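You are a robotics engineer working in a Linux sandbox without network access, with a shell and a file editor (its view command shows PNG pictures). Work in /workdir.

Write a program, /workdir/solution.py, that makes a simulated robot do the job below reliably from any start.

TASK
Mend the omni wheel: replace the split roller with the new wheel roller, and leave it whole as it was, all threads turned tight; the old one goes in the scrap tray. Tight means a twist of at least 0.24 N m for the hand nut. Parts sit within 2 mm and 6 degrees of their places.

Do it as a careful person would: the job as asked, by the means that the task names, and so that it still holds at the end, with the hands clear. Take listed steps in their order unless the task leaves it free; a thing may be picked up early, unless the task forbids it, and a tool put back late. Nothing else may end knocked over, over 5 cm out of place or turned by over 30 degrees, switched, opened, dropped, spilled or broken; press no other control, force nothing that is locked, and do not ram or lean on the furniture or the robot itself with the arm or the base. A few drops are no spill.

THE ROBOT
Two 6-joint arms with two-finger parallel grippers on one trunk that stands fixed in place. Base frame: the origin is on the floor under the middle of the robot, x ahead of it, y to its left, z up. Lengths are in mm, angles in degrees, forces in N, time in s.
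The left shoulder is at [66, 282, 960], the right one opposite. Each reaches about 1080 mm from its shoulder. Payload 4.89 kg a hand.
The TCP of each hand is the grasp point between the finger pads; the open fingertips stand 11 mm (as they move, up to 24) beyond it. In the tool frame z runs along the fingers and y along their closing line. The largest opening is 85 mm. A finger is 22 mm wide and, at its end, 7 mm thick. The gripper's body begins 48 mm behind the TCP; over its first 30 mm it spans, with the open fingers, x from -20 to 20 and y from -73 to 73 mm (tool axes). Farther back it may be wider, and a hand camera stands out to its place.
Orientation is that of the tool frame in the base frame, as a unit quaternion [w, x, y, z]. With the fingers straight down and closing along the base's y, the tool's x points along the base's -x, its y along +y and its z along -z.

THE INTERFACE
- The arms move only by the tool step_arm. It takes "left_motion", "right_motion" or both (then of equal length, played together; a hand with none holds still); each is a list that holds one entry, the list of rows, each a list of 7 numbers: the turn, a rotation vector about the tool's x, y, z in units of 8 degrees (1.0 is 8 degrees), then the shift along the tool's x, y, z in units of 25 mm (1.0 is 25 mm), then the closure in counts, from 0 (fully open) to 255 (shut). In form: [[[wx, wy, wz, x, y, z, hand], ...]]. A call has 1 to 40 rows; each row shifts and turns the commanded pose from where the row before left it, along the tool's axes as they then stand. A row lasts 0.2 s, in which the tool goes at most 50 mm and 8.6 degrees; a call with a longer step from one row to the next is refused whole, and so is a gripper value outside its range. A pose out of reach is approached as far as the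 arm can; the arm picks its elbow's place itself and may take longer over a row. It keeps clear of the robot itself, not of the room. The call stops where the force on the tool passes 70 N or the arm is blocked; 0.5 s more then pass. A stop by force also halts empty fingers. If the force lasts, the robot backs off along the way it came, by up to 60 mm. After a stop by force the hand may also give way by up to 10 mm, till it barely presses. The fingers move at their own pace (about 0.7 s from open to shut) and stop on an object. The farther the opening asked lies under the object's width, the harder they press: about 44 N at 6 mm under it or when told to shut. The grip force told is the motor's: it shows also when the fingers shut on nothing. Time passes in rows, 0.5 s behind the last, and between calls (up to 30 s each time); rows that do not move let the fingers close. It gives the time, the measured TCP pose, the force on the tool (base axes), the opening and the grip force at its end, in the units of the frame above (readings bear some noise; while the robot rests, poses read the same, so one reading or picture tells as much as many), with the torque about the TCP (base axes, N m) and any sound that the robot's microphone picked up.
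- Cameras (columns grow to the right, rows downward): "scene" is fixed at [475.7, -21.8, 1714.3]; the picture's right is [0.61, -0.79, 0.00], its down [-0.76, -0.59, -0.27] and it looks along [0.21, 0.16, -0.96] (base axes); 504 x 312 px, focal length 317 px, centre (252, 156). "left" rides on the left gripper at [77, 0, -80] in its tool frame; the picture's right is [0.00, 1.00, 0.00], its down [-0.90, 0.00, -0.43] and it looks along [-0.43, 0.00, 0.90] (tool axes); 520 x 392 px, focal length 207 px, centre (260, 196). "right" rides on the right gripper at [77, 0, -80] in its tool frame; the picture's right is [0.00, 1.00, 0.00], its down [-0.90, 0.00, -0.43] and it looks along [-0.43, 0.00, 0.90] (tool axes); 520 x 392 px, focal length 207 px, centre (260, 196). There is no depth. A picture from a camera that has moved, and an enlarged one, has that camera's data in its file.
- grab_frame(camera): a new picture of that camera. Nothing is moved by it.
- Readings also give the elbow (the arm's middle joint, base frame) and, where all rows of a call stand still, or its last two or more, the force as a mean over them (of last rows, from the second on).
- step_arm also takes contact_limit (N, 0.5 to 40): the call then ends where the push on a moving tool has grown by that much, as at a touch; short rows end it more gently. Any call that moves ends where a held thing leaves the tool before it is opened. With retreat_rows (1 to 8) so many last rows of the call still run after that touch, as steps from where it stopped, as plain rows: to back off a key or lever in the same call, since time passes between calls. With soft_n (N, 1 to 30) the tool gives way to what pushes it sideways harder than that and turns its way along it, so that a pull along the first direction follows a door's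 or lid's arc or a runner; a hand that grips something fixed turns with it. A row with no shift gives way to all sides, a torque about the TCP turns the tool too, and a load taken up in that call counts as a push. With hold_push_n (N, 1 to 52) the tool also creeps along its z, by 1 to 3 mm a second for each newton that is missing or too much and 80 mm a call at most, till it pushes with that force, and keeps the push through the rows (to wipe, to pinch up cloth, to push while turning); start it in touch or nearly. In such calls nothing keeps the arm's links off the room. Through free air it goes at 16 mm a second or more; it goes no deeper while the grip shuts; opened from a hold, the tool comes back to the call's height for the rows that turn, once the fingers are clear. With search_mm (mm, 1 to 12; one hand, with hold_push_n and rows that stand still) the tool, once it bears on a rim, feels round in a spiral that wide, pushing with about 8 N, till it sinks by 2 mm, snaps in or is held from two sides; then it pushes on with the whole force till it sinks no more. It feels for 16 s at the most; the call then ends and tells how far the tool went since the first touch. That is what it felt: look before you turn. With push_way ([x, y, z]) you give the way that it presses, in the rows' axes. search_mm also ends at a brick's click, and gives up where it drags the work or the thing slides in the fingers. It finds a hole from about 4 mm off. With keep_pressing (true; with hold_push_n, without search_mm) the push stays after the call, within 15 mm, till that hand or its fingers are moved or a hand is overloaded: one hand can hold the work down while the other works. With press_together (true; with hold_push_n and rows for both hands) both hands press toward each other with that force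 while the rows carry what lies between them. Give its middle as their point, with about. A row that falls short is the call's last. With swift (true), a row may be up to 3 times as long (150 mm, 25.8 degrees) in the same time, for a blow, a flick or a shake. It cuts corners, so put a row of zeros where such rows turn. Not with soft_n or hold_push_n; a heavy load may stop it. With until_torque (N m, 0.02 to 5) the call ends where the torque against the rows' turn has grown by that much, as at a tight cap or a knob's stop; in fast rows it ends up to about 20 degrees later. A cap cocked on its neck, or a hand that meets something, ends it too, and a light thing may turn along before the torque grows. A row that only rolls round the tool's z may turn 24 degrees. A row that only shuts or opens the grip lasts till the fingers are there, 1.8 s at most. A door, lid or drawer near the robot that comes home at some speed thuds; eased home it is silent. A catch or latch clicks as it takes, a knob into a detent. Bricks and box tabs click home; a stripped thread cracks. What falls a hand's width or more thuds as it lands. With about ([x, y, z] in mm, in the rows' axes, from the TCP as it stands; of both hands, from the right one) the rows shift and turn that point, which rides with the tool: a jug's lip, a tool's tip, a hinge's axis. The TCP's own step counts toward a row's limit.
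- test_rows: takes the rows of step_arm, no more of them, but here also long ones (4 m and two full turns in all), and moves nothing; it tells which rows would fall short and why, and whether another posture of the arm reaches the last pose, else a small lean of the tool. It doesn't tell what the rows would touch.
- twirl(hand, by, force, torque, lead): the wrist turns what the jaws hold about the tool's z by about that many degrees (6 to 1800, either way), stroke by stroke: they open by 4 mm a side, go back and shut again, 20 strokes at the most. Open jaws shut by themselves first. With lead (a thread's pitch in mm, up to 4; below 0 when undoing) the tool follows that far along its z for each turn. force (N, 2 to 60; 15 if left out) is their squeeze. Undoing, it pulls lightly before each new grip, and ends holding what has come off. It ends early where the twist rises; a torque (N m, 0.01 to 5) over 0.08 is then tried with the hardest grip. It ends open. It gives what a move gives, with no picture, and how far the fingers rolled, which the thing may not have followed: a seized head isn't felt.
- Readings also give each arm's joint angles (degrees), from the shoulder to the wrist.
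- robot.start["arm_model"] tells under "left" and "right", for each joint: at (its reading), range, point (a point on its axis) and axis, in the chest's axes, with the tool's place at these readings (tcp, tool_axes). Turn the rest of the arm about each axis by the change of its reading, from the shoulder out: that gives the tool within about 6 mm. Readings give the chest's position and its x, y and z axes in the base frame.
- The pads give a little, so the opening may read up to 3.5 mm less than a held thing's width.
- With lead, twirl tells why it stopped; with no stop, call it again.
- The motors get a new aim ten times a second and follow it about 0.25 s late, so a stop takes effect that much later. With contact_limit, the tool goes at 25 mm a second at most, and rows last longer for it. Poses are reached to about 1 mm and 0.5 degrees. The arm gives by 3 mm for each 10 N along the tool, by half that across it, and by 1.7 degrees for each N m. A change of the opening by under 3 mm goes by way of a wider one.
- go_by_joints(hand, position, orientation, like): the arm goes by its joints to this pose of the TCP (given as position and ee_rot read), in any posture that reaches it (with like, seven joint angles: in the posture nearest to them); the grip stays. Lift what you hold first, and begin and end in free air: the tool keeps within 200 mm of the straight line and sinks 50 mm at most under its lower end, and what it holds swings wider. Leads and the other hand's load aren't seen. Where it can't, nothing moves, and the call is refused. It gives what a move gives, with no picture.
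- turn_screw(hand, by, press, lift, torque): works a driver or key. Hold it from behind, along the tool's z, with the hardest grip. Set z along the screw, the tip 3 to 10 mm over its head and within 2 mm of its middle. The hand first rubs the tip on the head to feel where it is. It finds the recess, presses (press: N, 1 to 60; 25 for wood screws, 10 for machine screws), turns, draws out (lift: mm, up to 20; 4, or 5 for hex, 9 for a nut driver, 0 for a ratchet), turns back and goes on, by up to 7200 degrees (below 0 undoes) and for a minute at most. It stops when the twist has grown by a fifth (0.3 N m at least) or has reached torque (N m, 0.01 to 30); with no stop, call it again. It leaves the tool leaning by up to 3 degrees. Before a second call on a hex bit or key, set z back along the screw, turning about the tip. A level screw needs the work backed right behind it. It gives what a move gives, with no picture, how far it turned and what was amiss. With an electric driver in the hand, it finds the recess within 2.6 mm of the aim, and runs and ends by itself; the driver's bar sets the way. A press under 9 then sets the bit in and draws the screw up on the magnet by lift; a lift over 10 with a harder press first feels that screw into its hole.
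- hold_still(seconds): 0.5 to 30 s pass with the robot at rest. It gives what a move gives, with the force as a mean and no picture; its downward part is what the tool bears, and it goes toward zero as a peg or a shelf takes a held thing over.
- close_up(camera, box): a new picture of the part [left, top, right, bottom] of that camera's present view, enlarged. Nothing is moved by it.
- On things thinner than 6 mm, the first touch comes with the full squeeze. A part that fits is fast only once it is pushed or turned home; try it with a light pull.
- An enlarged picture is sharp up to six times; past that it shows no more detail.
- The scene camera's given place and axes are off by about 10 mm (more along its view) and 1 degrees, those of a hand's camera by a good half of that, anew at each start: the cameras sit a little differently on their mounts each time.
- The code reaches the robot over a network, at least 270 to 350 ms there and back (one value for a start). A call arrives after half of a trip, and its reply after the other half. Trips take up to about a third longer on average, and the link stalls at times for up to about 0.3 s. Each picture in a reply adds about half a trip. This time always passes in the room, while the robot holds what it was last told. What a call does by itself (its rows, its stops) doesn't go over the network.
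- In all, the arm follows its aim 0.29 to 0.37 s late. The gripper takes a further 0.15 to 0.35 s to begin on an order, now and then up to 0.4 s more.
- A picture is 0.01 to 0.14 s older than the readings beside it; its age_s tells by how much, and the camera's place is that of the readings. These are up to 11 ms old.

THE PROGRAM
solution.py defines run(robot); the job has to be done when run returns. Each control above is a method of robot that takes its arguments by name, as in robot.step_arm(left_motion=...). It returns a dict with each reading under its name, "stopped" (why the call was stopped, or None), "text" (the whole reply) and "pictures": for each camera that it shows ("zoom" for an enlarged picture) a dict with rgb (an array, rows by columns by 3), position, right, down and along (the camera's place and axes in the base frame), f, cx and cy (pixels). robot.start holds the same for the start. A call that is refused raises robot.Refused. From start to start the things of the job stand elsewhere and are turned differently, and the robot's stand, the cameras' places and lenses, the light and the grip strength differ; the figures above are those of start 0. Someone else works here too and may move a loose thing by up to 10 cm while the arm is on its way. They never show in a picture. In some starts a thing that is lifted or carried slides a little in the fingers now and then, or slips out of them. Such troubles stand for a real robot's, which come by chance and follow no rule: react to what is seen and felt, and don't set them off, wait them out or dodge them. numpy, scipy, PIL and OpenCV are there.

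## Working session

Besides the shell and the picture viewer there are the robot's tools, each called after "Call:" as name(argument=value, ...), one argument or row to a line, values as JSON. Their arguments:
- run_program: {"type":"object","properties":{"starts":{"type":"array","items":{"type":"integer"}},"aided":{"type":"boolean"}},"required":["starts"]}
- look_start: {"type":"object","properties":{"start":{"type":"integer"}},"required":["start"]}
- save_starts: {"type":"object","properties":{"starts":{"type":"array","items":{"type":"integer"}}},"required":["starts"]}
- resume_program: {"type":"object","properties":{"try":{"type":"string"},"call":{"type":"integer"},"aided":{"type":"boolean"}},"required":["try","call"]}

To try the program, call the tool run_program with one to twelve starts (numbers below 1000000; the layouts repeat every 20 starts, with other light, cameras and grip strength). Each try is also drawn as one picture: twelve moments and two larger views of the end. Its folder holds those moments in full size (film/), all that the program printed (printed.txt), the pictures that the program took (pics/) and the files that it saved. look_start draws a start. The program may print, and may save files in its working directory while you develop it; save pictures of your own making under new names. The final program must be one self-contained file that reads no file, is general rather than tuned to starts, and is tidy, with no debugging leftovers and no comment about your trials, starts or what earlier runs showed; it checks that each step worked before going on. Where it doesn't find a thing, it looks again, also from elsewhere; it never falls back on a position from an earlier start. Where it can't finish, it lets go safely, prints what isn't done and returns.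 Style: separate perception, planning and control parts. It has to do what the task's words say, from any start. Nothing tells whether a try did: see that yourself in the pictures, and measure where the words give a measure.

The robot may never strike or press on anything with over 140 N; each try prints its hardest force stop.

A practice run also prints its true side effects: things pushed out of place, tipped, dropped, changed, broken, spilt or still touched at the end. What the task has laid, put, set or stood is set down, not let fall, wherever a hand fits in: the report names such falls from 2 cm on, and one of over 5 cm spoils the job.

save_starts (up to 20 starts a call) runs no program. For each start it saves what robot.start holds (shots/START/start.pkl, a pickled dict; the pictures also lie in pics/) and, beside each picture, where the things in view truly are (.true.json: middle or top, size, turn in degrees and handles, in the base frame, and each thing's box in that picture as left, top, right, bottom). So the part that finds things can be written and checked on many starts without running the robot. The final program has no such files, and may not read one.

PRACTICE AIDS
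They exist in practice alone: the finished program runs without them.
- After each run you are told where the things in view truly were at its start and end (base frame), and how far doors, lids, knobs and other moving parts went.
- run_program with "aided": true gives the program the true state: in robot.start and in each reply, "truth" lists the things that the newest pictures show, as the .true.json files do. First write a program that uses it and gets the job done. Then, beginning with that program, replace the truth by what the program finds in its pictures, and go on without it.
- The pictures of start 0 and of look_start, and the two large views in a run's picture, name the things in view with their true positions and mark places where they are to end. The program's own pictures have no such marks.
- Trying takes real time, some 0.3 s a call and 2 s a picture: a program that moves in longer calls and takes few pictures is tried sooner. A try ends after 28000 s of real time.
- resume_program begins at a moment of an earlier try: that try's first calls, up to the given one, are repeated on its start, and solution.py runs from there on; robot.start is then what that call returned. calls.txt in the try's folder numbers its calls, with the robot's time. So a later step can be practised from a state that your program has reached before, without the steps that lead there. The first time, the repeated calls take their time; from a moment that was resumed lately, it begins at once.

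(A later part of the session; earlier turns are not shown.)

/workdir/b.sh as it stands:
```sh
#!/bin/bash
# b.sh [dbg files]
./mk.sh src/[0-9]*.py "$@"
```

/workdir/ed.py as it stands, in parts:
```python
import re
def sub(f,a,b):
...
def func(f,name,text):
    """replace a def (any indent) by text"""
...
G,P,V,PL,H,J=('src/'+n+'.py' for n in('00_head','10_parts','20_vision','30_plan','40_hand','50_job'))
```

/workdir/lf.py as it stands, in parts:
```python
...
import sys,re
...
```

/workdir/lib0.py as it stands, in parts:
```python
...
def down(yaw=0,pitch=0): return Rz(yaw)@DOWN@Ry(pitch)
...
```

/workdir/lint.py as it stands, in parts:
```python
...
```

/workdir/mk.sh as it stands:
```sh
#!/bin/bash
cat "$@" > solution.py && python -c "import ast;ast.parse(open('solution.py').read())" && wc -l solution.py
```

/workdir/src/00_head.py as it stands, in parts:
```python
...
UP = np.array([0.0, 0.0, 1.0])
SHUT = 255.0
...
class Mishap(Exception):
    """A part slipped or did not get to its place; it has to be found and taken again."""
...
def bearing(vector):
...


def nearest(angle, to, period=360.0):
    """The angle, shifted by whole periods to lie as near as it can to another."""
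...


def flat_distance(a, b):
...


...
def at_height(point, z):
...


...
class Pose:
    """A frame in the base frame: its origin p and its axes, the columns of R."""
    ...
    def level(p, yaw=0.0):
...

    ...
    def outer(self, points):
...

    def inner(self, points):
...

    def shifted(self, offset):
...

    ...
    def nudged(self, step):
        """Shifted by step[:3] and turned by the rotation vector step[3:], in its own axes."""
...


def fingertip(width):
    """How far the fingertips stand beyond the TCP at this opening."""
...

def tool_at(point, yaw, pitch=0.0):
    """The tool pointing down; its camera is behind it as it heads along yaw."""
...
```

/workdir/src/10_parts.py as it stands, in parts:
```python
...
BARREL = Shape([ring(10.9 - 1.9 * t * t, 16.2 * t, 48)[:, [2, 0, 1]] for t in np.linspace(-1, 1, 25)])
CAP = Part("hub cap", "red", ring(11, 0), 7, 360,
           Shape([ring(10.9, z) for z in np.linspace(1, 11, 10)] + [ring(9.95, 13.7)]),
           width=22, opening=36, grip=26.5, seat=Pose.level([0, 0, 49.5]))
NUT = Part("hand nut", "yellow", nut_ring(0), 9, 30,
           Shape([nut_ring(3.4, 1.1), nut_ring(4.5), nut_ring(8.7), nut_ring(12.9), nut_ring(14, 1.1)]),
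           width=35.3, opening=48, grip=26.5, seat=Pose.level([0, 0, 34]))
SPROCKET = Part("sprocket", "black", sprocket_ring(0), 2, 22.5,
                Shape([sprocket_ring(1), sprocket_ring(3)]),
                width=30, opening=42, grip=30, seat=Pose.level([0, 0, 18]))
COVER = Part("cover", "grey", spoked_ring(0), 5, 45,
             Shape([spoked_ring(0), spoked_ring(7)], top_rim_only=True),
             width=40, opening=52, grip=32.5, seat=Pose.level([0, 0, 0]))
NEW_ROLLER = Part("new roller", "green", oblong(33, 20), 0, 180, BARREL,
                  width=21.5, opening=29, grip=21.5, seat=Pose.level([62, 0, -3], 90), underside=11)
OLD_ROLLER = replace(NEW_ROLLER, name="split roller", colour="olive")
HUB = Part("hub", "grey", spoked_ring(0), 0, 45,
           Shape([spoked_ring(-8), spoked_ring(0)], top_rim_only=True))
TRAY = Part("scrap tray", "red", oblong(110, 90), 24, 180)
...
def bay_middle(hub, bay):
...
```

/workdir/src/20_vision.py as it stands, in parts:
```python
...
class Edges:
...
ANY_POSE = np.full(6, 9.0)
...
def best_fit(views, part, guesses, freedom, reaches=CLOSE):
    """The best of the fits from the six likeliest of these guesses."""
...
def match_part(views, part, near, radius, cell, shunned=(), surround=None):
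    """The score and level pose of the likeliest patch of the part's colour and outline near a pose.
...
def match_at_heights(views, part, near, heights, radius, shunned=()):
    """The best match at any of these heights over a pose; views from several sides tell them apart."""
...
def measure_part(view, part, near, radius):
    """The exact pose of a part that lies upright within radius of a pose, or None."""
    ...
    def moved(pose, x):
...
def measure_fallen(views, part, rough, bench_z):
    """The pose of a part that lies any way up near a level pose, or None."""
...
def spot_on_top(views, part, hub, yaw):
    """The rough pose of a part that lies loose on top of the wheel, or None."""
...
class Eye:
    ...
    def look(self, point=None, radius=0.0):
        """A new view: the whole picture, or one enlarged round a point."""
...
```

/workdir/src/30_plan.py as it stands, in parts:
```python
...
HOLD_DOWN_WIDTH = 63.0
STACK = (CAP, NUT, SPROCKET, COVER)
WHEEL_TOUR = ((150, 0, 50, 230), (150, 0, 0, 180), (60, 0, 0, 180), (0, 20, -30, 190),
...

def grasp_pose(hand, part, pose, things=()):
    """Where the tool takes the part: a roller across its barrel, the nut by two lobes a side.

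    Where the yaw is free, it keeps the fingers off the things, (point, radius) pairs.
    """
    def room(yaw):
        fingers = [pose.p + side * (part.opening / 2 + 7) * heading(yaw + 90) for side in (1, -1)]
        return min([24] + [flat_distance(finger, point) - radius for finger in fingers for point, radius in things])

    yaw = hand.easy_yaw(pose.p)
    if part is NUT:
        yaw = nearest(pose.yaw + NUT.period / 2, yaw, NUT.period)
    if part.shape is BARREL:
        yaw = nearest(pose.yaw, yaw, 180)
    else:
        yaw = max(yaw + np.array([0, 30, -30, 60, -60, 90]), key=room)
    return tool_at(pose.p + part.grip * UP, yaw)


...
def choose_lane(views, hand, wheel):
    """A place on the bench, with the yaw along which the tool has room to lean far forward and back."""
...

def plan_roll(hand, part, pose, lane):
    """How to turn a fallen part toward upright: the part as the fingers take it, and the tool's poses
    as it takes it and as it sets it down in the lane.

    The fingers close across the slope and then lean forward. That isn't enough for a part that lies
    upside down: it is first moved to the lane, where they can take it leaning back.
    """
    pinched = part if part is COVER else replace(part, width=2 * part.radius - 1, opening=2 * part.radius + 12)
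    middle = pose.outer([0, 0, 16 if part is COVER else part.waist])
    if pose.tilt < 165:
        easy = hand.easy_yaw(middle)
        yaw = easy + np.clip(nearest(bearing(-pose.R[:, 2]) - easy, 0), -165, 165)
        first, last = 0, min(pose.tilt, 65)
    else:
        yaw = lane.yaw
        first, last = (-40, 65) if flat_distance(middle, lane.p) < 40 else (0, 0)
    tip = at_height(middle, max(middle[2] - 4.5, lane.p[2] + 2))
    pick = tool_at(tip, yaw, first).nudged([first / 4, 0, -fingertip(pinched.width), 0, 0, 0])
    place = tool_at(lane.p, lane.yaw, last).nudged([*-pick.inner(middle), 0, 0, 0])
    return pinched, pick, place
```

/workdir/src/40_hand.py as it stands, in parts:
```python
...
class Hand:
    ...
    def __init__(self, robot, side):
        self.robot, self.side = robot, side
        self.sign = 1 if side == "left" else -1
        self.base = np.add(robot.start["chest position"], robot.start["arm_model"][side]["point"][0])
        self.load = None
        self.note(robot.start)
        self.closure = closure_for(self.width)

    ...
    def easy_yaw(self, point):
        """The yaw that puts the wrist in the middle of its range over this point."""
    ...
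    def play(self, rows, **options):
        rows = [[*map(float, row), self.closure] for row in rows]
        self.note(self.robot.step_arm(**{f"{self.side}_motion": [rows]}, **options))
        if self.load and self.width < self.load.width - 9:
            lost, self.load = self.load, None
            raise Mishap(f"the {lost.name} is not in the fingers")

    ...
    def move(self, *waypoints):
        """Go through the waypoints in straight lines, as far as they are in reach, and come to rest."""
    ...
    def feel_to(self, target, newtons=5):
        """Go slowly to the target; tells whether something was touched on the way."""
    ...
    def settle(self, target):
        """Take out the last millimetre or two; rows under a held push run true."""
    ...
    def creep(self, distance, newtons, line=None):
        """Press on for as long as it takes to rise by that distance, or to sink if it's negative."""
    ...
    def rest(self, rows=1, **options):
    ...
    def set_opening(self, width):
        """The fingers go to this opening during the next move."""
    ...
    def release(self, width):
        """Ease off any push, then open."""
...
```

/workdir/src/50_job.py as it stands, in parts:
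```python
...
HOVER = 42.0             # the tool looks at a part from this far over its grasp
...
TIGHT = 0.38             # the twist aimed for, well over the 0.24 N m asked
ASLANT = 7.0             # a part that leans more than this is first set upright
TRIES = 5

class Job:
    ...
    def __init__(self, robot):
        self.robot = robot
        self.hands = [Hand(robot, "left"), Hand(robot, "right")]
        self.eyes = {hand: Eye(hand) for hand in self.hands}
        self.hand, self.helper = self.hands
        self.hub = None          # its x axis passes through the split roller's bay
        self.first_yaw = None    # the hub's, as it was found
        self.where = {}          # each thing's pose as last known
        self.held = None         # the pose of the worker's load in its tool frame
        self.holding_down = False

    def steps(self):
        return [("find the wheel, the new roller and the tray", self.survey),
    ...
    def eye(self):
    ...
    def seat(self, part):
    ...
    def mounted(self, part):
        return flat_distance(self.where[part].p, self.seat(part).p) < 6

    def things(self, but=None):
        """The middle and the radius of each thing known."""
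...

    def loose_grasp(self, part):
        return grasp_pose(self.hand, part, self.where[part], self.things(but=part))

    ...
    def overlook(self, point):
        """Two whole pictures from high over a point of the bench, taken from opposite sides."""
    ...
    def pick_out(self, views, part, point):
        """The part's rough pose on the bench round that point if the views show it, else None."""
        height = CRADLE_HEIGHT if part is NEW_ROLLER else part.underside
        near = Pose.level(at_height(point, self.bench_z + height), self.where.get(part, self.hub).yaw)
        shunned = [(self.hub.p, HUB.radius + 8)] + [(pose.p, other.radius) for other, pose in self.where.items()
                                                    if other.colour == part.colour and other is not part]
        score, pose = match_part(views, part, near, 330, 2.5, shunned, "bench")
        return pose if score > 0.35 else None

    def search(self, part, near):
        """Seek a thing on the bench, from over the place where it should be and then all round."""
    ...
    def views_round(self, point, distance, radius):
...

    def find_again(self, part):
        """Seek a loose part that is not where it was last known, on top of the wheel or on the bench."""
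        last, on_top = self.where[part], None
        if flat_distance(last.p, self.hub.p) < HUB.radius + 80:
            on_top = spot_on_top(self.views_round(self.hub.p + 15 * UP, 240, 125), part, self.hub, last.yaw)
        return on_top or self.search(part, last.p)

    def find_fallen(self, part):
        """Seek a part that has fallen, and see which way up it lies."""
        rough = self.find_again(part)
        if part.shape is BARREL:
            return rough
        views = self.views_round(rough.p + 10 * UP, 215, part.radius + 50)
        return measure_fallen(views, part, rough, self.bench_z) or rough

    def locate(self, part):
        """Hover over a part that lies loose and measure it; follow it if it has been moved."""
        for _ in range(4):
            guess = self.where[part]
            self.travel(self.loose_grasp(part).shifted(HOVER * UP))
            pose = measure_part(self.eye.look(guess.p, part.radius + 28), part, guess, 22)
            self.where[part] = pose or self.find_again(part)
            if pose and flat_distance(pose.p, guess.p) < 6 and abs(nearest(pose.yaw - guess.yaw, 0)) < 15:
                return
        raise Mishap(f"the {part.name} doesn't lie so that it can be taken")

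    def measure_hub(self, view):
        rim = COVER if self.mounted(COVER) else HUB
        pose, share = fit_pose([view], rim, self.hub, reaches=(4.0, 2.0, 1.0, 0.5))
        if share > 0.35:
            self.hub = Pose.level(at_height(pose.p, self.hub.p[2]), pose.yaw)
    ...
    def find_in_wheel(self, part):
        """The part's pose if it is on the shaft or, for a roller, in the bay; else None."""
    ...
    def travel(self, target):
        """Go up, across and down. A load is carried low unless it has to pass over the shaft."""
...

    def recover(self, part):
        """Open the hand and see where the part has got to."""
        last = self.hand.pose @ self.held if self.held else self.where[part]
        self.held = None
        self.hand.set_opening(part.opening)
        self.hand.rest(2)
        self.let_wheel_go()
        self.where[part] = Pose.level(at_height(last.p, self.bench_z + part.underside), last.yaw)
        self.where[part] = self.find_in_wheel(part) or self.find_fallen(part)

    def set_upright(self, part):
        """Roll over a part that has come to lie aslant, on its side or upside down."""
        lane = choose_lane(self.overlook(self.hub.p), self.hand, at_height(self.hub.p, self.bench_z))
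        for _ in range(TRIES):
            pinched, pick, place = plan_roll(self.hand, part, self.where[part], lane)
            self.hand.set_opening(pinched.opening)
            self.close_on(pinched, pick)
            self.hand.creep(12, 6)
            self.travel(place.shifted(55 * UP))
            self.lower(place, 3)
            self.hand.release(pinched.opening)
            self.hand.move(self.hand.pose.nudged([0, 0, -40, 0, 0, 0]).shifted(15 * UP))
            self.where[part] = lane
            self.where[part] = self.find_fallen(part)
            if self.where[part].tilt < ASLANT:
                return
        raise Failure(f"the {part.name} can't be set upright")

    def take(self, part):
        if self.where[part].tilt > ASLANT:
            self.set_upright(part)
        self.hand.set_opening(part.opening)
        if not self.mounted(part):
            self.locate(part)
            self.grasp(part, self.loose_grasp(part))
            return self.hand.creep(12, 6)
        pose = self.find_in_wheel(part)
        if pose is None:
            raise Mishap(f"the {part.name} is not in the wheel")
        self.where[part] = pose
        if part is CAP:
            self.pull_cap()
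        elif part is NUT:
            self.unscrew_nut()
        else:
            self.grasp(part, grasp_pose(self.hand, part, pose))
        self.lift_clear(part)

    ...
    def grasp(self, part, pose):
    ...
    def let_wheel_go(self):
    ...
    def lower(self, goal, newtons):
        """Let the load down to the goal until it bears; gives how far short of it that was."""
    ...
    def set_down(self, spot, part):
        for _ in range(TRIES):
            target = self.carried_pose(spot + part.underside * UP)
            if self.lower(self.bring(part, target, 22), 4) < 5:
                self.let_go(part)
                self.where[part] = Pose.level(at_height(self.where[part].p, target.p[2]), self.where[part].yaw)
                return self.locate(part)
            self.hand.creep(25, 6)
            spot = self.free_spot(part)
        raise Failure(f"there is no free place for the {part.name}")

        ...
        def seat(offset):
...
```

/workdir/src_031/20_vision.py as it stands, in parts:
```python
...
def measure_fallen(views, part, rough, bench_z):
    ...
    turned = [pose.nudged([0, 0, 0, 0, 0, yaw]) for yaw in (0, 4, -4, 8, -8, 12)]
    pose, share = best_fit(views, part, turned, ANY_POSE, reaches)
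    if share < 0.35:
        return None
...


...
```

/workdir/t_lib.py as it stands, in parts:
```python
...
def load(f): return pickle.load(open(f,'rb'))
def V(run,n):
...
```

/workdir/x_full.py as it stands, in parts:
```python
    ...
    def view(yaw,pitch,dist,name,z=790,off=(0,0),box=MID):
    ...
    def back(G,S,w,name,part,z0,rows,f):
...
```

```bash
cd /workdir && cp src_031/*.py src/ && cat > e7.py <<'EOF'
from ed import *
sub(V,'''    pose, share = best_fit(views, part, turned, ANY_POSE, reaches)
''','''    flat = [measure_part(view, part, rough.shifted(height * UP), 25) for view in views[:2] for height in (0, 12)]
    pose, share = best_fit(views, part, [*turned, *filter(None, flat)], ANY_POSE, reaches)
''')
EOF
python e7.py; time python t27.py all 031
```

```text
63 cases; slowest 6.3
030_start100 32 sprocket tilt 33 NONE
030_start106 40 sprocket tilt 59 NONE
031_start101 181 sprocket tilt 68 NONE
031_start101 205 sprocket tilt 68 NONE
real	2m19.262s
user	4m29.494s
sys	0m2.232s
```

```bash
cd /workdir && grep "match_part" runs/031_start102/log.txt | awk '$1>=363 && $1<=386' | sed 's/.*=>//'; cat > t28.py <<'EOF'
# false scores for each part in the survey's overlooks (nothing loose on the bench yet)
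exec(open('t_lib.py').read())
res={p:[] for p in (CAP,NUT,SPROCKET,COVER,OLD_ROLLER)}
for d in sorted(glob.glob('runs/02[0-2]_*'))+sorted(glob.glob('runs/030_*')):
    txt=open(d+'/log.txt').read()
    m=re.search(r'match_part \(view(\d+), view(\d+)\) scrap tray <\[([^\]]*)\].*=> \(\S+ <\[([^\]]*)\]',txt)
    if not m: continue
    vs=[V(d[5:],m[1]),V(d[5:],m[2])]; hub=np.array(m[3].split(),float); tray=np.array(m[4].split(),float)
    for p in res:
        sh=[(hub,HUB.radius+8)]+([(tray,TRAY.radius)] if p is CAP else [])
        res[p].append(match_part(vs,p,Pose.level(hub),330,2.5,sh,'bench')[0])
for p,r in res.items(): print(p.name,len(r),np.sort(r)[-6:])
EOF
python t28.py
```

```text
 (0.03, <[364.13  19.83 740.  ] y-138.2 t0.0>) [0.2s]
 (0.06, <[367.8   22.16 740.  ] y-138.2 t0.0>) [0.1s]
 (0.06, <[367.8   19.66 740.  ] y-138.2 t0.0>) [0.1s]
 (0.13, <[367.8   19.66 740.  ] y-138.2 t0.0>) [0.1s]
 (0.30, <[365.3   19.66 740.  ] y-138.2 t0.0>) [0.1s]
 (0.00, <[815.3   24.66 740.  ] y-138.2 t0.0>) [0.1s]
hub cap 20 [0.18 0.18 0.2  0.21 0.21 0.35]
hand nut 20 [0.01 0.01 0.01 0.01 0.01 0.02]
sprocket 20 [0.26 0.26 0.26 0.27 0.27 0.27]
cover 20 [0.3  0.3  0.3  0.3  0.31 0.32]
split roller 20 [0.27 0.28 0.29 0.3  0.35 0.36]
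```

```bash
cd /workdir && cat > e8.py <<'EOF'
from ed import *
# ---- planning
sub(PL,'''STACK = (CAP''','''ANY_SWING = np.array([0, 30, -30, 60, -60, 90])
ASLANT = 7.0             # a part that leans more than this is first set upright
STACK = (CAP''')
func(PL,'grasp_pose','''
def finger_room(tool, opening, things):
    """How far the open fingertips stay from the things, (point, radius) pairs."""
    corners = tool.outer([[x, side * (opening / 2 + y), 24] for x in (-11, 0, 11) for y in (0, 7) for side in (1, -1)])
    return min([12] + [flat_distance(corner, point) - radius for corner in corners for point, radius in things])


def roomiest(tools, opening, things):
    """The first of these tool poses that leaves the fingers room; if need be, it takes a part off centre."""
    choices = [(finger_room(tool.nudged([slide, 0, 0, 0, 0, 0]), opening, things) - abs(slide) / 2, slide, tool)
               for slide in (0, 6, -6) for tool in tools]
    _, slide, tool = max(choices, key=lambda choice: choice[0])
    return tool.nudged([slide, 0, 0, 0, 0, 0])


def grasp_pose(hand, part, pose, things=()):
    """Where the tool takes the part: a roller across its barrel, the nut by two lobes a side."""
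    point, yaw = pose.p + part.grip * UP, hand.easy_yaw(pose.p)
    if part.shape is BARREL:
        return tool_at(point, nearest(pose.yaw, yaw, 180))
    if part is NUT:
        yaw = nearest(pose.yaw + NUT.period / 2, yaw, NUT.period)
    return roomiest([tool_at(point, yaw + swing) for swing in ANY_SWING], part.opening, things)
''')
func(PL,'plan_roll','''
def plan_roll(hand, part, pose, lane, things):
    """How to bring a part that lies awkwardly to the lane and nearer to upright: the fingers' opening,
    and the tool's poses as it takes the part and as it sets it down.

    The fingers close across the slope and then lean forward. A part that is hemmed in is only moved.
    So is one that lies upside down, until it is in the lane, where they can take it leaning back.
    """
    opening = part.opening if part is COVER else 2 * part.radius + 12
    middle = pose.outer([0, 0, 16 if part is COVER else part.waist])
    tip, easy = at_height(middle, max(middle[2] - 4.5, lane.p[2] + 2)), hand.easy_yaw(middle)

    def pinch(yaws, pitch=0):
        tools = [tool_at(tip, yaw, pitch).nudged([pitch / 4, 0, -fingertip(opening - 13), 0, 0, 0]) for yaw in yaws]
        return roomiest(tools, opening, things)

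    across = pinch([easy + np.clip(nearest(bearing(-pose.R[:, 2]) - easy, 0), -165, 165)])
    if pose.tilt > 165 and flat_distance(middle, lane.p) < 40:
        pick, pitch = pinch([lane.yaw], -40), 65
    elif ASLANT < pose.tilt <= 165 and finger_room(across, opening, things) > 0:
        pick, pitch = across, min(pose.tilt, 65)
    else:
        pick, pitch = pinch(easy + ANY_SWING), 0
    return opening, pick, tool_at(lane.p, lane.yaw, pitch).nudged([*-pick.inner(middle), 0, 0, 0])
''')
# ---- control
sub(H,'''        self.load = None
        self.note''','''        self.load, self.load_width = None, 0.0
        self.note''')
sub(H,'self.width < self.load.width - 9','self.width < self.load_width - 9')
func(H,'grip','''
    def grip(self, part, slack=3.5):
        self.load, self.closure = None, SHUT
        self.rest()
        if self.width < 10 or abs(self.width - part.width) > slack:
            raise Mishap(f"the fingers didn't close on the {part.name}")
        self.load, self.load_width = part, self.width
''')
# ---- job
sub(J,'''ASLANT = 7.0             # a part that leans more than this is first set upright
''','')
sub(J,'''        self.holding_down = False

    def steps''','''        self.blocked = []        # where the fingers have met something on their way down
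        self.holding_down = False

    def steps''')
func(J,'loose_grasp','''
    def obstacles(self, part):
        """What the fingers keep off as they take a part that lies on the bench or on top of the wheel."""
        on_top = self.where[part].outer([0, 0, part.waist])[2] > self.hub.p[2]
        known = [(self.hub.p, SPROCKET.radius)] if on_top else self.things(but=part)
        return known + [(point, 16) for point in self.blocked]

    def loose_grasp(self, part):
        return grasp_pose(self.hand, part, self.where[part], self.obstacles(part))
''')
sub(J,'''        return pose if score > 0.35 else None

    def search''','''        return pose if score > (0.1 if part is NUT else 0.35) else None      # the nut's underside is brass

    def search''')
func(J,'find_again','''
    def find_again(self, part):
        """Seek a part that has fallen or been moved, on top of the wheel and on the bench, and see
        which way up it lies."""
        last = self.where[part]
        rough = (spot_on_top(self.views_round(self.hub.p + 15 * UP, 240, 125), part, self.hub, last.yaw)
                 or self.search(part, last.p))
        if part.shape is BARREL:
            return rough
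        views = self.views_round(rough.p + 10 * UP, 215, part.radius + 50)
        return measure_fallen(views, part, rough, self.bench_z) or rough
''')
s=open(J).read(); a=s.index('    def find_fallen'); b=s.index('    def locate'); open(J,'w').write(s[:a]+s[b:])
func(J,'locate','''
    def locate(self, part):
        """Hover over a loose part and measure it, following it if it has been moved. Tells whether it
        lies upright."""
        for _ in range(4):
            guess = self.where[part]
            if guess.tilt > ASLANT:
                break
            self.travel(self.loose_grasp(part).shifted(HOVER * UP))
            pose = measure_part(self.eye.look(guess.p, part.radius + 28), part, guess, 22)
            self.where[part] = pose or self.find_again(part)
            if pose and flat_distance(pose.p, guess.p) < 6 and abs(nearest(pose.yaw - guess.yaw, 0)) < 15:
                return True
        return False
''')
func(J,'recover','''
    def recover(self, part):
        """Open the hand and see where the part has got to."""
        last = self.hand.pose @ self.held if self.held else self.where[part]
        self.held = None
        if self.hand.closure == SHUT:
            self.hand.set_opening(max(part.opening, self.hand.width + 10))
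        self.hand.rest(2)
        self.let_wheel_go()
        self.where[part] = Pose.level(at_height(last.p, self.bench_z + part.underside), last.yaw)
        self.where[part] = self.find_in_wheel(part) or self.find_again(part)
''')
func(J,'set_upright','''
    def roll_over(self, part, lane):
        """Pinch a part that lies awkwardly, and set it down in the lane, turned toward upright."""
        hand = self.hand
        opening, pick, place = plan_roll(hand, part, self.where[part], lane, self.obstacles(part))
        hand.set_opening(opening)
        self.close_on(part, pick, opening)
        hand.creep(12, 6)
        self.travel(place.shifted(55 * UP))
        self.lower(place, 3)
        hand.release(opening)
        away = hand.pose.nudged([0, 0, -40, 0, 0, 0]).shifted(15 * UP)
        hand.move(away, tool_at(away.p + 50 * UP, lane.yaw))
        self.where[part] = lane
        self.where[part] = self.find_again(part)

    def pick_up(self, part):
        """Take a part that lies loose, after setting it upright if need be."""
        lane = None
        for _ in range(TRIES):
            self.hand.set_opening(part.opening)
            if self.locate(part):
                self.grasp(part, self.loose_grasp(part))
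                return self.hand.creep(12, 6)
            if part.shape is BARREL:
                break
            lane = lane or choose_lane(self.overlook(self.hub.p), self.hand, at_height(self.hub.p, self.bench_z))
            self.roll_over(part, lane)
        raise Mishap(f"the {part.name} doesn't lie so that it can be taken")
''')
sub(J,'''        if self.where[part].tilt > ASLANT:
            self.set_upright(part)
        self.hand.set_opening(part.opening)
        if not self.mounted(part):
            self.locate(part)
            self.grasp(part, self.loose_grasp(part))
            return self.hand.creep(12, 6)
''','''        if not self.mounted(part):
            return self.pick_up(part)
        self.hand.set_opening(part.opening)
''')
sub(J,'''        return flat_distance(self.where[part].p, self.seat(part).p) < 6
''','''        return flat_distance(self.where[part].p, self.seat(part).p) < 6 and self.where[part].tilt < ASLANT
''')
func(J,'close_on','''
    def close_on(self, part, pose, slack=3.5):
        hand = self.hand
        self.travel(pose.shifted(HOVER * UP))
        if hand.feel_to(pose.shifted(UP)) and hand.pose.p[2] > pose.p[2] + 3:
            self.blocked += [hand.pose.outer([0, side * (hand.width / 2 + 7), 24]) for side in (1, -1)]
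            raise Mishap(f"something is in the way of the {part.name}")
        hand.settle(pose)
        hand.grip(part, slack)
''')
sub(J,'''                return self.locate(part)
''','''                if self.locate(part):
                    return
                raise Mishap(f"the {part.name} has fallen over")
''')
EOF
python e8.py && ./b.sh && python lint.py; grep -n "find_fallen\|set_upright" src/* x_*.py
```

```text
1550 solution.py
undefined set()
unused {'__init__', '_', '__matmul__'}
no such attr set()
longest line 119
```

```bash
cd /workdir && python - <<'EOF'
from ed import *
sub(J,'self.close_on(part, pick, opening)','self.close_on(part, pick, slack=np.inf)')
EOF
cat > t29.py <<'EOF'
# on-top scores in all logged looks round the wheel: true cases and false ones
exec(open('t_lib.py').read())
from collections import defaultdict
res=defaultdict(list)
for d in sorted(glob.glob('runs/02[5-9]_*')+glob.glob('runs/03*')):
    if not os.path.exists(d+'/log.txt'): continue
    best=0
    for l in open(d+'/log.txt'):
        m=re.search(r'< match_part .* 70.65 .*=> \(([-\d.]+),',l)
        if m: best=max(best,float(m[1]))
        m=re.search(r'< spot_on_top \([^)]*\) ([a-z ]+?) <.*=> (None)?',l)
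        if m: res[m[1],bool(m[2])].append(best); best=0
for k in sorted(res): print(k[0],'none' if k[1] else 'found',np.sort(res[k])[-8:] if k[1] else np.sort(res[k])[:12])
EOF
python t29.py
```

```text
cover found [0.55 0.74 0.74 0.74 0.74 0.75 0.76]
cover none [0.33 0.34 0.38 0.38 0.38 0.38 0.38 0.4 ]
hand nut found [0.58 0.71 0.73 0.73 0.73 0.74 0.78 0.79]
hand nut none [0.   0.   0.04 0.09 0.13 0.18]
hub cap found [0.78 0.8  0.81 0.9  0.9  0.91 0.91 0.92]
hub cap none [0.13 0.15 0.16 0.16 0.19 0.19 0.19 0.2 ]
new roller found [0.6  0.66 0.73 0.74 0.85]
split roller found [0.57 0.59 0.59 0.62 0.64]
sprocket found [0.49 0.5  0.51 0.52 0.52 0.53 0.53 0.53 0.53 0.53 0.54 0.62]
sprocket none [0.24 0.25 0.25 0.25 0.26 0.26 0.27 0.27]
```

```bash
cd /workdir && cat > t30.py <<'EOF'
exec(open('t_lib.py').read())
out={NEW_ROLLER:[],OLD_ROLLER:[]}
for d in sorted(glob.glob('runs/02[5-9]_*')):
    if not os.path.exists(d+'/log.txt'): continue
    seen=set()
    for l in open(d+'/log.txt'):
        m=re.search(r'< spot_on_top \(([^)]*)\) ([a-z ]+?) <\[([^\]]*)\] y(\S+)',l)
        if not m or 'roller' not in m[2] or m[2] in seen: continue
        seen.add(m[2])
        vs=[V(d[5:],n) for n in re.findall(r'\d+',m[1])]; hub=Pose.level(np.array(m[3].split(),float),float(m[4]))
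        part=OLD_ROLLER if m[2]=='new roller' else NEW_ROLLER
        sh=[(bay_middle(hub,b),18) for b in range(1,8)] if part is NEW_ROLLER else ()
        out[part].append(match_at_heights(vs,part,Pose.level(hub.p,0),np.arange(0,21,4)+11,HUB.radius,sh)[0])
for p,r in out.items(): print(p.name,np.sort(r))
EOF
python t30.py
```

```text
new roller [0.26 0.26 0.27 0.27 0.27]
split roller [0.22 0.25 0.25 0.25 0.35]
```

```bash
cd /workdir && ./b.sh x_dbg.py x_drop3.py
```

```text
1690 solution.py
```

Call:
run_program(
  starts=[100,101,104,105,106,107,108,109],
  aided=true,
)

```text
start 100: the program ran to its end; ended at 1939 s after 679 calls; force stops 0; side effects: none; picture: runs/032_start100/film.png
truly, at the start (base frame, mm): wheel roller middle [775.0, -17.0, 764.0], turned 0.0 degrees; wheel roller middle [819.0, 1.0, 764.0], turned 45.0 degrees; wheel roller middle [837.0, 45.0, 764.0], turned 90.0 degrees; wheel roller middle [819.0, 89.0, 764.0], turned 135.0 degrees; wheel roller middle [775.0, 107.0, 764.0], turned 180.0 degrees; wheel roller middle [731.0, 89.0, 764.0], turned -135.0 degrees; wheel roller middle [713.0, 45.0, 764.0], turned -90.0 degrees; wheel roller middle [629.0, 93.0, 757.0], turned -107.0 degrees; wheel cover middle [775.0, 45.0, 776.0], turned -90.0 degrees; drive sprocket middle [775.0, 45.0, 793.0], turned -90.0 degrees; hand nut middle [775.0, 45.0, 808.0], turned -90.0 degrees; hub cap middle [775.0, 45.0, 824.0], turned -90.0 degrees; split roller middle [731.0, 1.0, 764.0], turned -45.0 degrees; omni scrap top [688.0, -124.0, 744.0], turned 63.0 degrees; folded t-shirt middle [778.0, 384.0, 771.0], turned -89.0 degrees; roller cradle middle [630.0, 93.0, 749.0], turned -107.0 degrees
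truly, at the end (base frame, mm): wheel roller middle [775.0, -17.0, 764.0], turned 0.0 degrees; wheel roller middle [819.0, 1.0, 764.0], turned 45.0 degrees; wheel roller middle [837.0, 45.0, 764.0], turned 90.0 degrees; wheel roller middle [819.0, 88.0, 764.0], turned 135.0 degrees; wheel roller middle [776.0, 107.0, 764.0], turned 180.0 degrees; wheel roller middle [732.0, 89.0, 764.0], turned -135.0 degrees; wheel roller middle [713.0, 45.0, 764.0], turned -90.0 degrees; wheel roller middle [629.0, 93.0, 757.0], turned -107.0 degrees; wheel cover middle [775.0, 45.0, 776.0], turned -90.0 degrees; drive sprocket middle [842.0, 157.0, 748.0], turned 164.0 degrees; hand nut middle [659.0, 1.0, 747.0], turned 141.0 degrees; hub cap middle [812.0, 221.0, 747.0], turned -139.0 degrees; split roller middle [731.0, 1.0, 764.0], turned -45.0 degrees; omni scrap top [688.0, -124.0, 744.0], turned 63.0 degrees
done: survey
LAND hub cap r 49 tilt 137 z [763.0, 789.0] call 57
dropped; looking for it
the fingers didn't close on the hub cap; looking for it
OK hub cap 0
done: hub cap
LAND hand nut r 124 tilt 180 z [740.0, 754.0] call 264
dropped; looking for it
LAND hand nut r 44 tilt 0 z [774.0, 788.0] call 388
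dropped; looking for it
OK hand nut 0
done: hand nut
LAND sprocket r 39 tilt 14 z [772.0, 805.0] call 503
dropped; looking for it
LAND sprocket r 40 tilt 14 z [771.0, 805.0] call 611
dropped; looking for it
OK sprocket 0
done: sprocket
sim time 1938.6 calls 679 looks 176

start 101: the program ran to its end; ended at 1590 s after 574 calls; force stops 0; side effects: none; picture: runs/032_start101/film.png
truly, at the start (base frame, mm): wheel roller middle [642.0, -30.0, 764.0], turned -45.0 degrees; wheel roller middle [686.0, -48.0, 764.0], turned 0.0 degrees; wheel roller middle [730.0, -30.0, 764.0], turned 45.0 degrees; wheel roller middle [748.0, 14.0, 764.0], turned 90.0 degrees; wheel roller middle [730.0, 58.0, 764.0], turned 135.0 degrees; wheel roller middle [686.0, 76.0, 764.0], turned 180.0 degrees; wheel roller middle [642.0, 58.0, 764.0], turned -135.0 degrees; wheel roller middle [827.0, 3.0, 757.0], turned -120.0 degrees; wheel cover middle [686.0, 14.0, 776.0], turned -135.0 degrees; drive sprocket middle [686.0, 14.0, 793.0], turned -135.0 degrees; hand nut middle [686.0, 14.0, 808.0], turned -135.0 degrees; hub cap middle [686.0, 14.0, 824.0], turned -135.0 degrees; split roller middle [624.0, 14.0, 764.0], turned -90.0 degrees; omni scrap top [595.0, -122.0, 744.0], turned -169.0 degrees; scrap tray middle [595.0, -122.0, 753.0], turned -169.0 degrees; wheel hub middle [686.0, 14.0, 789.0], turned -135.0 degrees
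truly, at the end (base frame, mm): wheel roller middle [641.0, -28.0, 764.0], turned -47.0 degrees; wheel roller middle [684.0, -48.0, 764.0], turned -2.0 degrees; wheel roller middle [728.0, -31.0, 764.0], turned 44.0 degrees; wheel roller middle [748.0, 12.0, 764.0], turned 89.0 degrees; wheel roller middle [731.0, 57.0, 764.0], turned 134.0 degrees; wheel roller middle [688.0, 76.0, 764.0], turned 178.0 degrees; wheel roller middle [643.0, 59.0, 764.0], turned -136.0 degrees; wheel roller middle [827.0, 3.0, 757.0], turned -120.0 degrees; wheel cover middle [686.0, 14.0, 776.0], turned -137.0 degrees; drive sprocket middle [546.0, 30.0, 748.0], turned -50.0 degrees; hand nut middle [490.0, -37.0, 747.0], turned -110.0 degrees; hub cap middle [716.0, 46.0, 754.0], turned 134.0 degrees; split roller middle [624.0, 16.0, 764.0], turned -91.0 degrees; omni scrap top [595.0, -122.0, 744.0], turned -169.0 degrees
done: survey
LAND hub cap r 45 tilt 95 z [742.0, 766.0] call 72
dropped; looking for it
FAILED hub cap the hub cap is nowhere to be seen call 108
done: hub cap
the fingers didn't close on the hand nut; looking for it
LAND hand nut r 140 tilt 180 z [740.0, 754.0] call 238
dropped; looking for it
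OK hand nut 0
done: hand nut
LAND sprocket r 25 tilt 59 z [764.0, 837.0] call 411
dropped; looking for it
LAND sprocket r 115 tilt 180 z [740.0, 756.0] call 473
dropped; looking for it
OK sprocket 0
done: sprocket
sim time 1589.3 calls 574 looks 146

start 104: the program ran to its end; ended at 386 s after 149 calls; force stops 0; side effects: none; picture: runs/032_start104/film.png
truly, at the start (base frame, mm): wheel roller middle [607.0, 6.0, 764.0], turned -45.0 degrees; wheel roller middle [651.0, -13.0, 764.0], turned 0.0 degrees; wheel roller middle [694.0, 6.0, 764.0], turned 45.0 degrees; wheel roller middle [713.0, 49.0, 764.0], turned 90.0 degrees; wheel roller middle [694.0, 93.0, 764.0], turned 135.0 degrees; wheel roller middle [651.0, 111.0, 764.0], turned 180.0 degrees; wheel roller middle [607.0, 93.0, 764.0], turned -135.0 degrees; wheel roller middle [809.0, 108.0, 757.0], turned -142.0 degrees; wheel cover middle [651.0, 49.0, 776.0], turned -135.0 degrees; drive sprocket middle [651.0, 49.0, 793.0], turned -135.0 degrees; hand nut middle [651.0, 49.0, 808.0], turned -135.0 degrees; hub cap middle [651.0, 49.0, 824.0], turned -135.0 degrees; split roller middle [589.0, 49.0, 764.0], turned -90.0 degrees; omni scrap top [469.0, -17.0, 744.0], turned -108.0 degrees; scrap tray middle [469.0, -17.0, 753.0], turned -108.0 degrees; wheel hub middle [651.0, 49.0, 789.0], turned -135.0 degrees
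truly, at the end (base frame, mm): wheel roller middle [607.0, 5.0, 764.0], turned -45.0 degrees; wheel roller middle [651.0, -13.0, 764.0], turned 0.0 degrees; wheel roller middle [695.0, 5.0, 764.0], turned 45.0 degrees; wheel roller middle [713.0, 50.0, 764.0], turned 90.0 degrees; wheel roller middle [694.0, 93.0, 764.0], turned 135.0 degrees; wheel roller middle [651.0, 111.0, 764.0], turned -180.0 degrees; wheel roller middle [607.0, 93.0, 764.0], turned -135.0 degrees; wheel roller middle [809.0, 108.0, 757.0], turned -142.0 degrees; wheel cover middle [651.0, 49.0, 776.0], turned -135.0 degrees; drive sprocket middle [651.0, 49.0, 793.0], turned -135.0 degrees; hand nut middle [651.0, 49.0, 808.0], turned -135.0 degrees; hub cap middle [687.0, -74.0, 747.0], turned 50.0 degrees; split roller middle [589.0, 49.0, 764.0], turned -90.0 degrees; omni scrap top [469.0, -17.0, 744.0], turned -108.0 degrees; wheel hub middle [651.0, 49.0, 789.0], turned -135.0 degrees; scrap tray middle [469.0, -17.0, 753.0], turned -108.0 degrees
done: survey
LAND hub cap r 117 tilt 90 z [738.0, 764.0] call 114
dropped; looking for it
FAILED hub cap the left arm can't reach [ 666. -116.  803.] call 146
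stopped because the left arm can't reach [649. -43. 926.]
not done: hub cap; hand nut; sprocket
while withdrawing: the left arm can't reach [ 420.  400. 1095.]
sim time 386.0 calls 149 looks 34

start 105: the program ran to its end; ended at 1651 s after 587 calls; force stops 0; side effects: none; picture: runs/032_start105/film.png
truly, at the start (base frame, mm): wheel roller middle [536.0, 6.0, 764.0], turned -45.0 degrees; wheel roller middle [580.0, -13.0, 764.0], turned 0.0 degrees; wheel roller middle [624.0, 6.0, 764.0], turned 45.0 degrees; wheel roller middle [642.0, 49.0, 764.0], turned 90.0 degrees; wheel roller middle [624.0, 93.0, 764.0], turned 135.0 degrees; wheel roller middle [580.0, 111.0, 764.0], turned 180.0 degrees; wheel roller middle [536.0, 93.0, 764.0], turned -135.0 degrees; wheel roller middle [597.0, 229.0, 757.0], turned -164.0 degrees; wheel cover middle [580.0, 49.0, 776.0], turned -135.0 degrees; drive sprocket middle [580.0, 49.0, 793.0], turned -135.0 degrees; hand nut middle [580.0, 49.0, 808.0], turned -135.0 degrees; hub cap middle [580.0, 49.0, 824.0], turned -135.0 degrees; split roller middle [518.0, 49.0, 764.0], turned -90.0 degrees; omni scrap top [497.0, 166.0, 744.0], turned 38.0 degrees; roller cradle middle [597.0, 228.0, 749.0], turned -164.0 degrees; folded t-shirt middle [821.0, 287.0, 771.0], turned -134.0 degrees
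truly, at the end (base frame, mm): wheel roller middle [537.0, 4.0, 764.0], turned -43.0 degrees; wheel roller middle [582.0, -13.0, 764.0], turned 2.0 degrees; wheel roller middle [625.0, 7.0, 764.0], turned 47.0 degrees; wheel roller middle [642.0, 51.0, 764.0], turned 92.0 degrees; wheel roller middle [622.0, 95.0, 764.0], turned 137.0 degrees; wheel roller middle [578.0, 112.0, 764.0], turned -178.0 degrees; wheel roller middle [534.0, 92.0, 764.0], turned -133.0 degrees; wheel roller middle [597.0, 229.0, 757.0], turned -164.0 degrees; wheel cover middle [580.0, 49.0, 776.0], turned -133.0 degrees; drive sprocket middle [580.0, 49.0, 793.0], turned -133.0 degrees; hand nut middle [688.0, -78.0, 747.0], turned 43.0 degrees; hub cap middle [672.0, 173.0, 747.0], turned -75.0 degrees; split roller middle [518.0, 47.0, 764.0], turned -88.0 degrees; omni scrap top [497.0, 166.0, 744.0], turned 38.0 degrees; wheel hub middle [580.0, 49.0, 789.0], turned -133.0 degrees; wheel leaflet middle [873.0, -159.0, 873.0], turned -124.0 degrees
done: survey
LAND hub cap r 146 tilt 90 z [736.0, 766.0] call 67
dropped; looking for it
the hub cap doesn't lie so that it can be taken; looking for it
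LAND hub cap r 138 tilt 180 z [740.0, 755.0] call 277
dropped; looking for it
the hub cap is not in the fingers; looking for it
OK hub cap 0
done: hub cap
LAND hand nut r 80 tilt 90 z [735.0, 779.0] call 551
dropped; looking for it
FAILED hand nut the left arm can't reach [ 634. -149.  808.] call 584
stopped because the left arm can't reach [636. -46. 927.]
not done: hand nut; sprocket
while withdrawing: the left arm can't reach [ 420.  400. 1095.]
sim time 1650.6 calls 587 looks 168

start 106: the program ran to its end; ended at 1693 s after 632 calls; force stops 0; side effects: none; picture: runs/032_start106/film.png
truly, at the start (base frame, mm): wheel roller middle [501.0, 41.0, 764.0], turned -45.0 degrees; wheel roller middle [544.0, 23.0, 764.0], turned 0.0 degrees; wheel roller middle [588.0, 41.0, 764.0], turned 45.0 degrees; wheel roller middle [606.0, 85.0, 764.0], turned 90.0 degrees; wheel roller middle [588.0, 129.0, 764.0], turned 135.0 degrees; wheel roller middle [544.0, 147.0, 764.0], turned 180.0 degrees; wheel roller middle [501.0, 129.0, 764.0], turned -135.0 degrees; wheel roller middle [609.0, 239.0, 757.0], turned -126.0 degrees; wheel cover middle [544.0, 85.0, 776.0], turned -135.0 degrees; drive sprocket middle [544.0, 85.0, 793.0], turned -135.0 degrees; hand nut middle [544.0, 85.0, 808.0], turned -135.0 degrees; hub cap middle [544.0, 85.0, 824.0], turned -135.0 degrees; split roller middle [482.0, 85.0, 764.0], turned -90.0 degrees; omni scrap top [379.0, -5.0, 744.0], turned -159.0 degrees; folded t-shirt middle [786.0, 323.0, 771.0], turned -134.0 degrees; wheel hub middle [544.0, 85.0, 789.0], turned -135.0 degrees
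truly, at the end (base frame, mm): wheel roller middle [502.0, 39.0, 764.0], turned -43.0 degrees; wheel roller middle [546.0, 23.0, 764.0], turned 2.0 degrees; wheel roller middle [590.0, 42.0, 764.0], turned 47.0 degrees; wheel roller middle [607.0, 87.0, 764.0], turned 92.0 degrees; wheel roller middle [587.0, 130.0, 764.0], turned 137.0 degrees; wheel roller middle [543.0, 147.0, 764.0], turned -178.0 degrees; wheel roller middle [500.0, 127.0, 764.0], turned -133.0 degrees; wheel roller middle [609.0, 239.0, 757.0], turned -126.0 degrees; wheel cover middle [544.0, 85.0, 776.0], turned -133.0 degrees; drive sprocket middle [589.0, 52.0, 782.0], turned -123.0 degrees; hand nut middle [665.0, 136.0, 747.0], turned -118.0 degrees; hub cap middle [517.0, 213.0, 747.0], turned -111.0 degrees; split roller middle [483.0, 83.0, 764.0], turned -88.0 degrees; omni scrap top [379.0, -5.0, 744.0], turned -159.0 degrees; roller cradle middle [610.0, 239.0, 749.0], turned -126.0 degrees
done: survey
LAND hub cap r 141 tilt 0 z [740.0, 755.0] call 111
dropped; looking for it
LAND hub cap r 148 tilt 180 z [740.0, 755.0] call 145
dropped; looking for it
OK hub cap 0
done: hub cap
something is in the way of the hand nut; looking for it
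LAND hand nut r 137 tilt 0 z [740.0, 754.0] call 455
dropped; looking for it
OK hand nut 0
done: hand nut
LAND sprocket r 55 tilt 179 z [774.0, 791.0] call 513
dropped; looking for it
the fingers didn't close on the sprocket; looking for it
the fingers didn't close on the sprocket; looking for it
the fingers didn't close on the sprocket; looking for it
the fingers didn't close on the sprocket; looking for it
FAILED sprocket the sprocket keeps getting away call 629
done: sprocket
sim time 1693.1 calls 632 looks 159

start 107: the program ran to its end; ended at 2587 s after 913 calls; force stops 0; side effects: none; picture: runs/032_start107/film.png
truly, at the start (base frame, mm): wheel roller middle [571.0, -30.0, 764.0], turned -45.0 degrees; wheel roller middle [615.0, -48.0, 764.0], turned 0.0 degrees; wheel roller middle [659.0, -30.0, 764.0], turned 45.0 degrees; wheel roller middle [677.0, 14.0, 764.0], turned 90.0 degrees; wheel roller middle [659.0, 58.0, 764.0], turned 135.0 degrees; wheel roller middle [615.0, 76.0, 764.0], turned 180.0 degrees; wheel roller middle [571.0, 58.0, 764.0], turned -135.0 degrees; wheel roller middle [684.0, 161.0, 757.0], turned -159.0 degrees; wheel cover middle [615.0, 14.0, 776.0], turned -135.0 degrees; drive sprocket middle [615.0, 14.0, 793.0], turned -135.0 degrees; hand nut middle [615.0, 14.0, 808.0], turned -135.0 degrees; hub cap middle [615.0, 14.0, 824.0], turned -135.0 degrees; split roller middle [553.0, 14.0, 764.0], turned -90.0 degrees; omni scrap top [623.0, -190.0, 744.0], turned -160.0 degrees; scrap tray middle [623.0, -190.0, 753.0], turned -160.0 degrees; wheel leaflet middle [886.0, -221.0, 873.0], turned -140.0 degrees
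truly, at the end (base frame, mm): wheel roller middle [573.0, -31.0, 764.0], turned -43.0 degrees; wheel roller middle [617.0, -48.0, 764.0], turned 2.0 degrees; wheel roller middle [660.0, -28.0, 764.0], turned 47.0 degrees; wheel roller middle [677.0, 16.0, 764.0], turned 92.0 degrees; wheel roller middle [658.0, 60.0, 764.0], turned 137.0 degrees; wheel roller middle [613.0, 76.0, 764.0], turned -178.0 degrees; wheel roller middle [570.0, 57.0, 764.0], turned -133.0 degrees; wheel roller middle [684.0, 161.0, 757.0], turned -159.0 degrees; wheel cover middle [615.0, 14.0, 776.0], turned -133.0 degrees; drive sprocket middle [587.0, 143.0, 748.0], turned 133.0 degrees; hand nut middle [491.0, -100.0, 747.0], turned -140.0 degrees; hub cap middle [659.0, 16.0, 768.0], turned -88.0 degrees; split roller middle [554.0, 12.0, 764.0], turned -88.0 degrees; omni scrap top [623.0, -190.0, 744.0], turned -160.0 degrees
done: survey
LAND hub cap r 188 tilt 180 z [740.0, 755.0] call 57
dropped; looking for it
LAND hub cap r 44 tilt 84 z [756.0, 788.0] call 252
dropped; looking for it
something is in the way of the hub cap; looking for it
something is in the way of the hub cap; looking for it
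something is in the way of the hub cap; looking for it
FAILED hub cap the hub cap keeps getting away call 339
done: hub cap
LAND hand nut r 157 tilt 180 z [740.0, 754.0] call 413
dropped; looking for it
the hand nut is not in the fingers; looking for it
LAND hand nut r 171 tilt 180 z [740.0, 754.0] call 553
dropped; looking for it
the hand nut is not in the fingers; looking for it
the hand nut is not in the fingers; looking for it
FAILED hand nut the hand nut keeps getting away call 667
done: hand nut
LAND sprocket r 137 tilt 180 z [740.0, 756.0] call 719
dropped; looking for it
LAND sprocket r 130 tilt 0 z [740.0, 756.0] call 874
dropped; looking for it
OK sprocket 0
done: sprocket
sim time 2586.8 calls 913 looks 250

start 108: the program ran to its end; ended at 2302 s after 817 calls; force stops 0; side effects: none; picture: runs/032_start108/film.png
truly, at the start (base frame, mm): wheel roller middle [571.0, 41.0, 764.0], turned -45.0 degrees; wheel roller middle [615.0, 23.0, 764.0], turned 0.0 degrees; wheel roller middle [659.0, 41.0, 764.0], turned 45.0 degrees; wheel roller middle [677.0, 85.0, 764.0], turned 90.0 degrees; wheel roller middle [659.0, 129.0, 764.0], turned 135.0 degrees; wheel roller middle [615.0, 147.0, 764.0], turned 180.0 degrees; wheel roller middle [571.0, 129.0, 764.0], turned -135.0 degrees; wheel roller middle [778.0, 112.0, 757.0], turned -172.0 degrees; wheel cover middle [615.0, 85.0, 776.0], turned -135.0 degrees; drive sprocket middle [615.0, 85.0, 793.0], turned -135.0 degrees; hand nut middle [615.0, 85.0, 808.0], turned -135.0 degrees; hub cap middle [615.0, 85.0, 824.0], turned -135.0 degrees; split roller middle [553.0, 85.0, 764.0], turned -90.0 degrees; omni scrap top [460.0, -16.0, 744.0], turned 163.0 degrees; scrap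 tray middle [460.0, -16.0, 753.0], turned 163.0 degrees; folded t-shirt middle [857.0, 323.0, 771.0], turned -134.0 degrees
truly, at the end (base frame, mm): wheel roller middle [571.0, 41.0, 764.0], turned -45.0 degrees; wheel roller middle [615.0, 23.0, 764.0], turned 0.0 degrees; wheel roller middle [659.0, 41.0, 764.0], turned 45.0 degrees; wheel roller middle [677.0, 85.0, 764.0], turned 90.0 degrees; wheel roller middle [659.0, 129.0, 764.0], turned 135.0 degrees; wheel roller middle [616.0, 147.0, 764.0], turned 180.0 degrees; wheel roller middle [572.0, 129.0, 764.0], turned -135.0 degrees; wheel roller middle [778.0, 112.0, 757.0], turned -172.0 degrees; wheel cover middle [615.0, 85.0, 776.0], turned -135.0 degrees; drive sprocket middle [615.0, -47.0, 748.0], turned -20.0 degrees; hand nut middle [479.0, 113.0, 747.0], turned -126.0 degrees; hub cap middle [559.0, -115.0, 747.0], turned -97.0 degrees; split roller middle [554.0, 85.0, 764.0], turned -90.0 degrees; omni scrap top [460.0, -16.0, 744.0], turned 163.0 degrees
done: survey
the fingers didn't close on the hub cap; looking for it
LAND hub cap r 210 tilt 0 z [740.0, 755.0] call 156
dropped; looking for it
OK hub cap 0
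done: hub cap
LAND hand nut r 88 tilt 90 z [734.0, 782.0] call 287
dropped; looking for it
LAND hand nut r 147 tilt 180 z [740.0, 754.0] call 425
dropped; looking for it
OK hand nut 0
done: hand nut
LAND sprocket r 27 tilt 54 z [766.0, 835.0] call 588
dropped; looking for it
LAND sprocket r 188 tilt 180 z [740.0, 756.0] call 719
dropped; looking for it
OK sprocket 0
done: sprocket
sim time 2302.0 calls 817 looks 211

start 109: the program ran to its end; ended at 2344 s after 851 calls; force stops 0; side effects: none; picture: runs/032_start109/film.png
truly, at the start (base frame, mm): wheel roller middle [642.0, 41.0, 764.0], turned -45.0 degrees; wheel roller middle [686.0, 23.0, 764.0], turned 0.0 degrees; wheel roller middle [730.0, 41.0, 764.0], turned 45.0 degrees; wheel roller middle [748.0, 85.0, 764.0], turned 90.0 degrees; wheel roller middle [730.0, 129.0, 764.0], turned 135.0 degrees; wheel roller middle [686.0, 147.0, 764.0], turned 180.0 degrees; wheel roller middle [642.0, 129.0, 764.0], turned -135.0 degrees; wheel roller middle [813.0, 162.0, 757.0], turned -126.0 degrees; wheel cover middle [686.0, 85.0, 776.0], turned -135.0 degrees; drive sprocket middle [686.0, 85.0, 793.0], turned -135.0 degrees; hand nut middle [686.0, 85.0, 808.0], turned -135.0 degrees; hub cap middle [686.0, 85.0, 824.0], turned -135.0 degrees; split roller middle [624.0, 85.0, 764.0], turned -90.0 degrees; omni scrap top [562.0, -52.0, 744.0], turned -132.0 degrees; scrap tray middle [562.0, -52.0, 753.0], turned -132.0 degrees; folded t-shirt middle [927.0, 323.0, 771.0], turned -134.0 degrees
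truly, at the end (base frame, mm): wheel roller middle [643.0, 39.0, 764.0], turned -43.0 degrees; wheel roller middle [688.0, 23.0, 764.0], turned 2.0 degrees; wheel roller middle [731.0, 43.0, 764.0], turned 47.0 degrees; wheel roller middle [748.0, 87.0, 764.0], turned 92.0 degrees; wheel roller middle [728.0, 130.0, 764.0], turned 137.0 degrees; wheel roller middle [684.0, 147.0, 764.0], turned -178.0 degrees; wheel roller middle [640.0, 128.0, 764.0], turned -133.0 degrees; wheel roller middle [813.0, 162.0, 757.0], turned -126.0 degrees; wheel cover middle [686.0, 85.0, 776.0], turned -133.0 degrees; drive sprocket middle [697.0, -47.0, 748.0], turned -132.0 degrees; hand nut middle [545.0, 101.0, 747.0], turned -95.0 degrees; hub cap middle [818.0, 69.0, 747.0], turned -135.0 degrees; split roller middle [624.0, 83.0, 764.0], turned -88.0 degrees; omni scrap top [562.0, -52.0, 744.0], turned -132.0 degrees
done: survey
LAND hub cap r 96 tilt 180 z [740.0, 755.0] call 67
dropped; looking for it
the hub cap doesn't lie so that it can be taken; looking for it
LAND hub cap r 137 tilt 0 z [740.0, 755.0] call 347
dropped; looking for it
OK hub cap 0
done: hub cap
LAND hand nut r 277 tilt 180 z [740.0, 754.0] call 461
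dropped; looking for it
LAND hand nut r 131 tilt 0 z [740.0, 754.0] call 612
dropped; looking for it
OK hand nut 0
done: hand nut
LAND sprocket r 117 tilt 180 z [740.0, 756.0] call 688
dropped; looking for it
LAND sprocket r 36 tilt 33 z [767.0, 818.0] call 784
dropped; looking for it
OK sprocket 0
done: sprocket
sim time 2343.9 calls 851 looks 222
```

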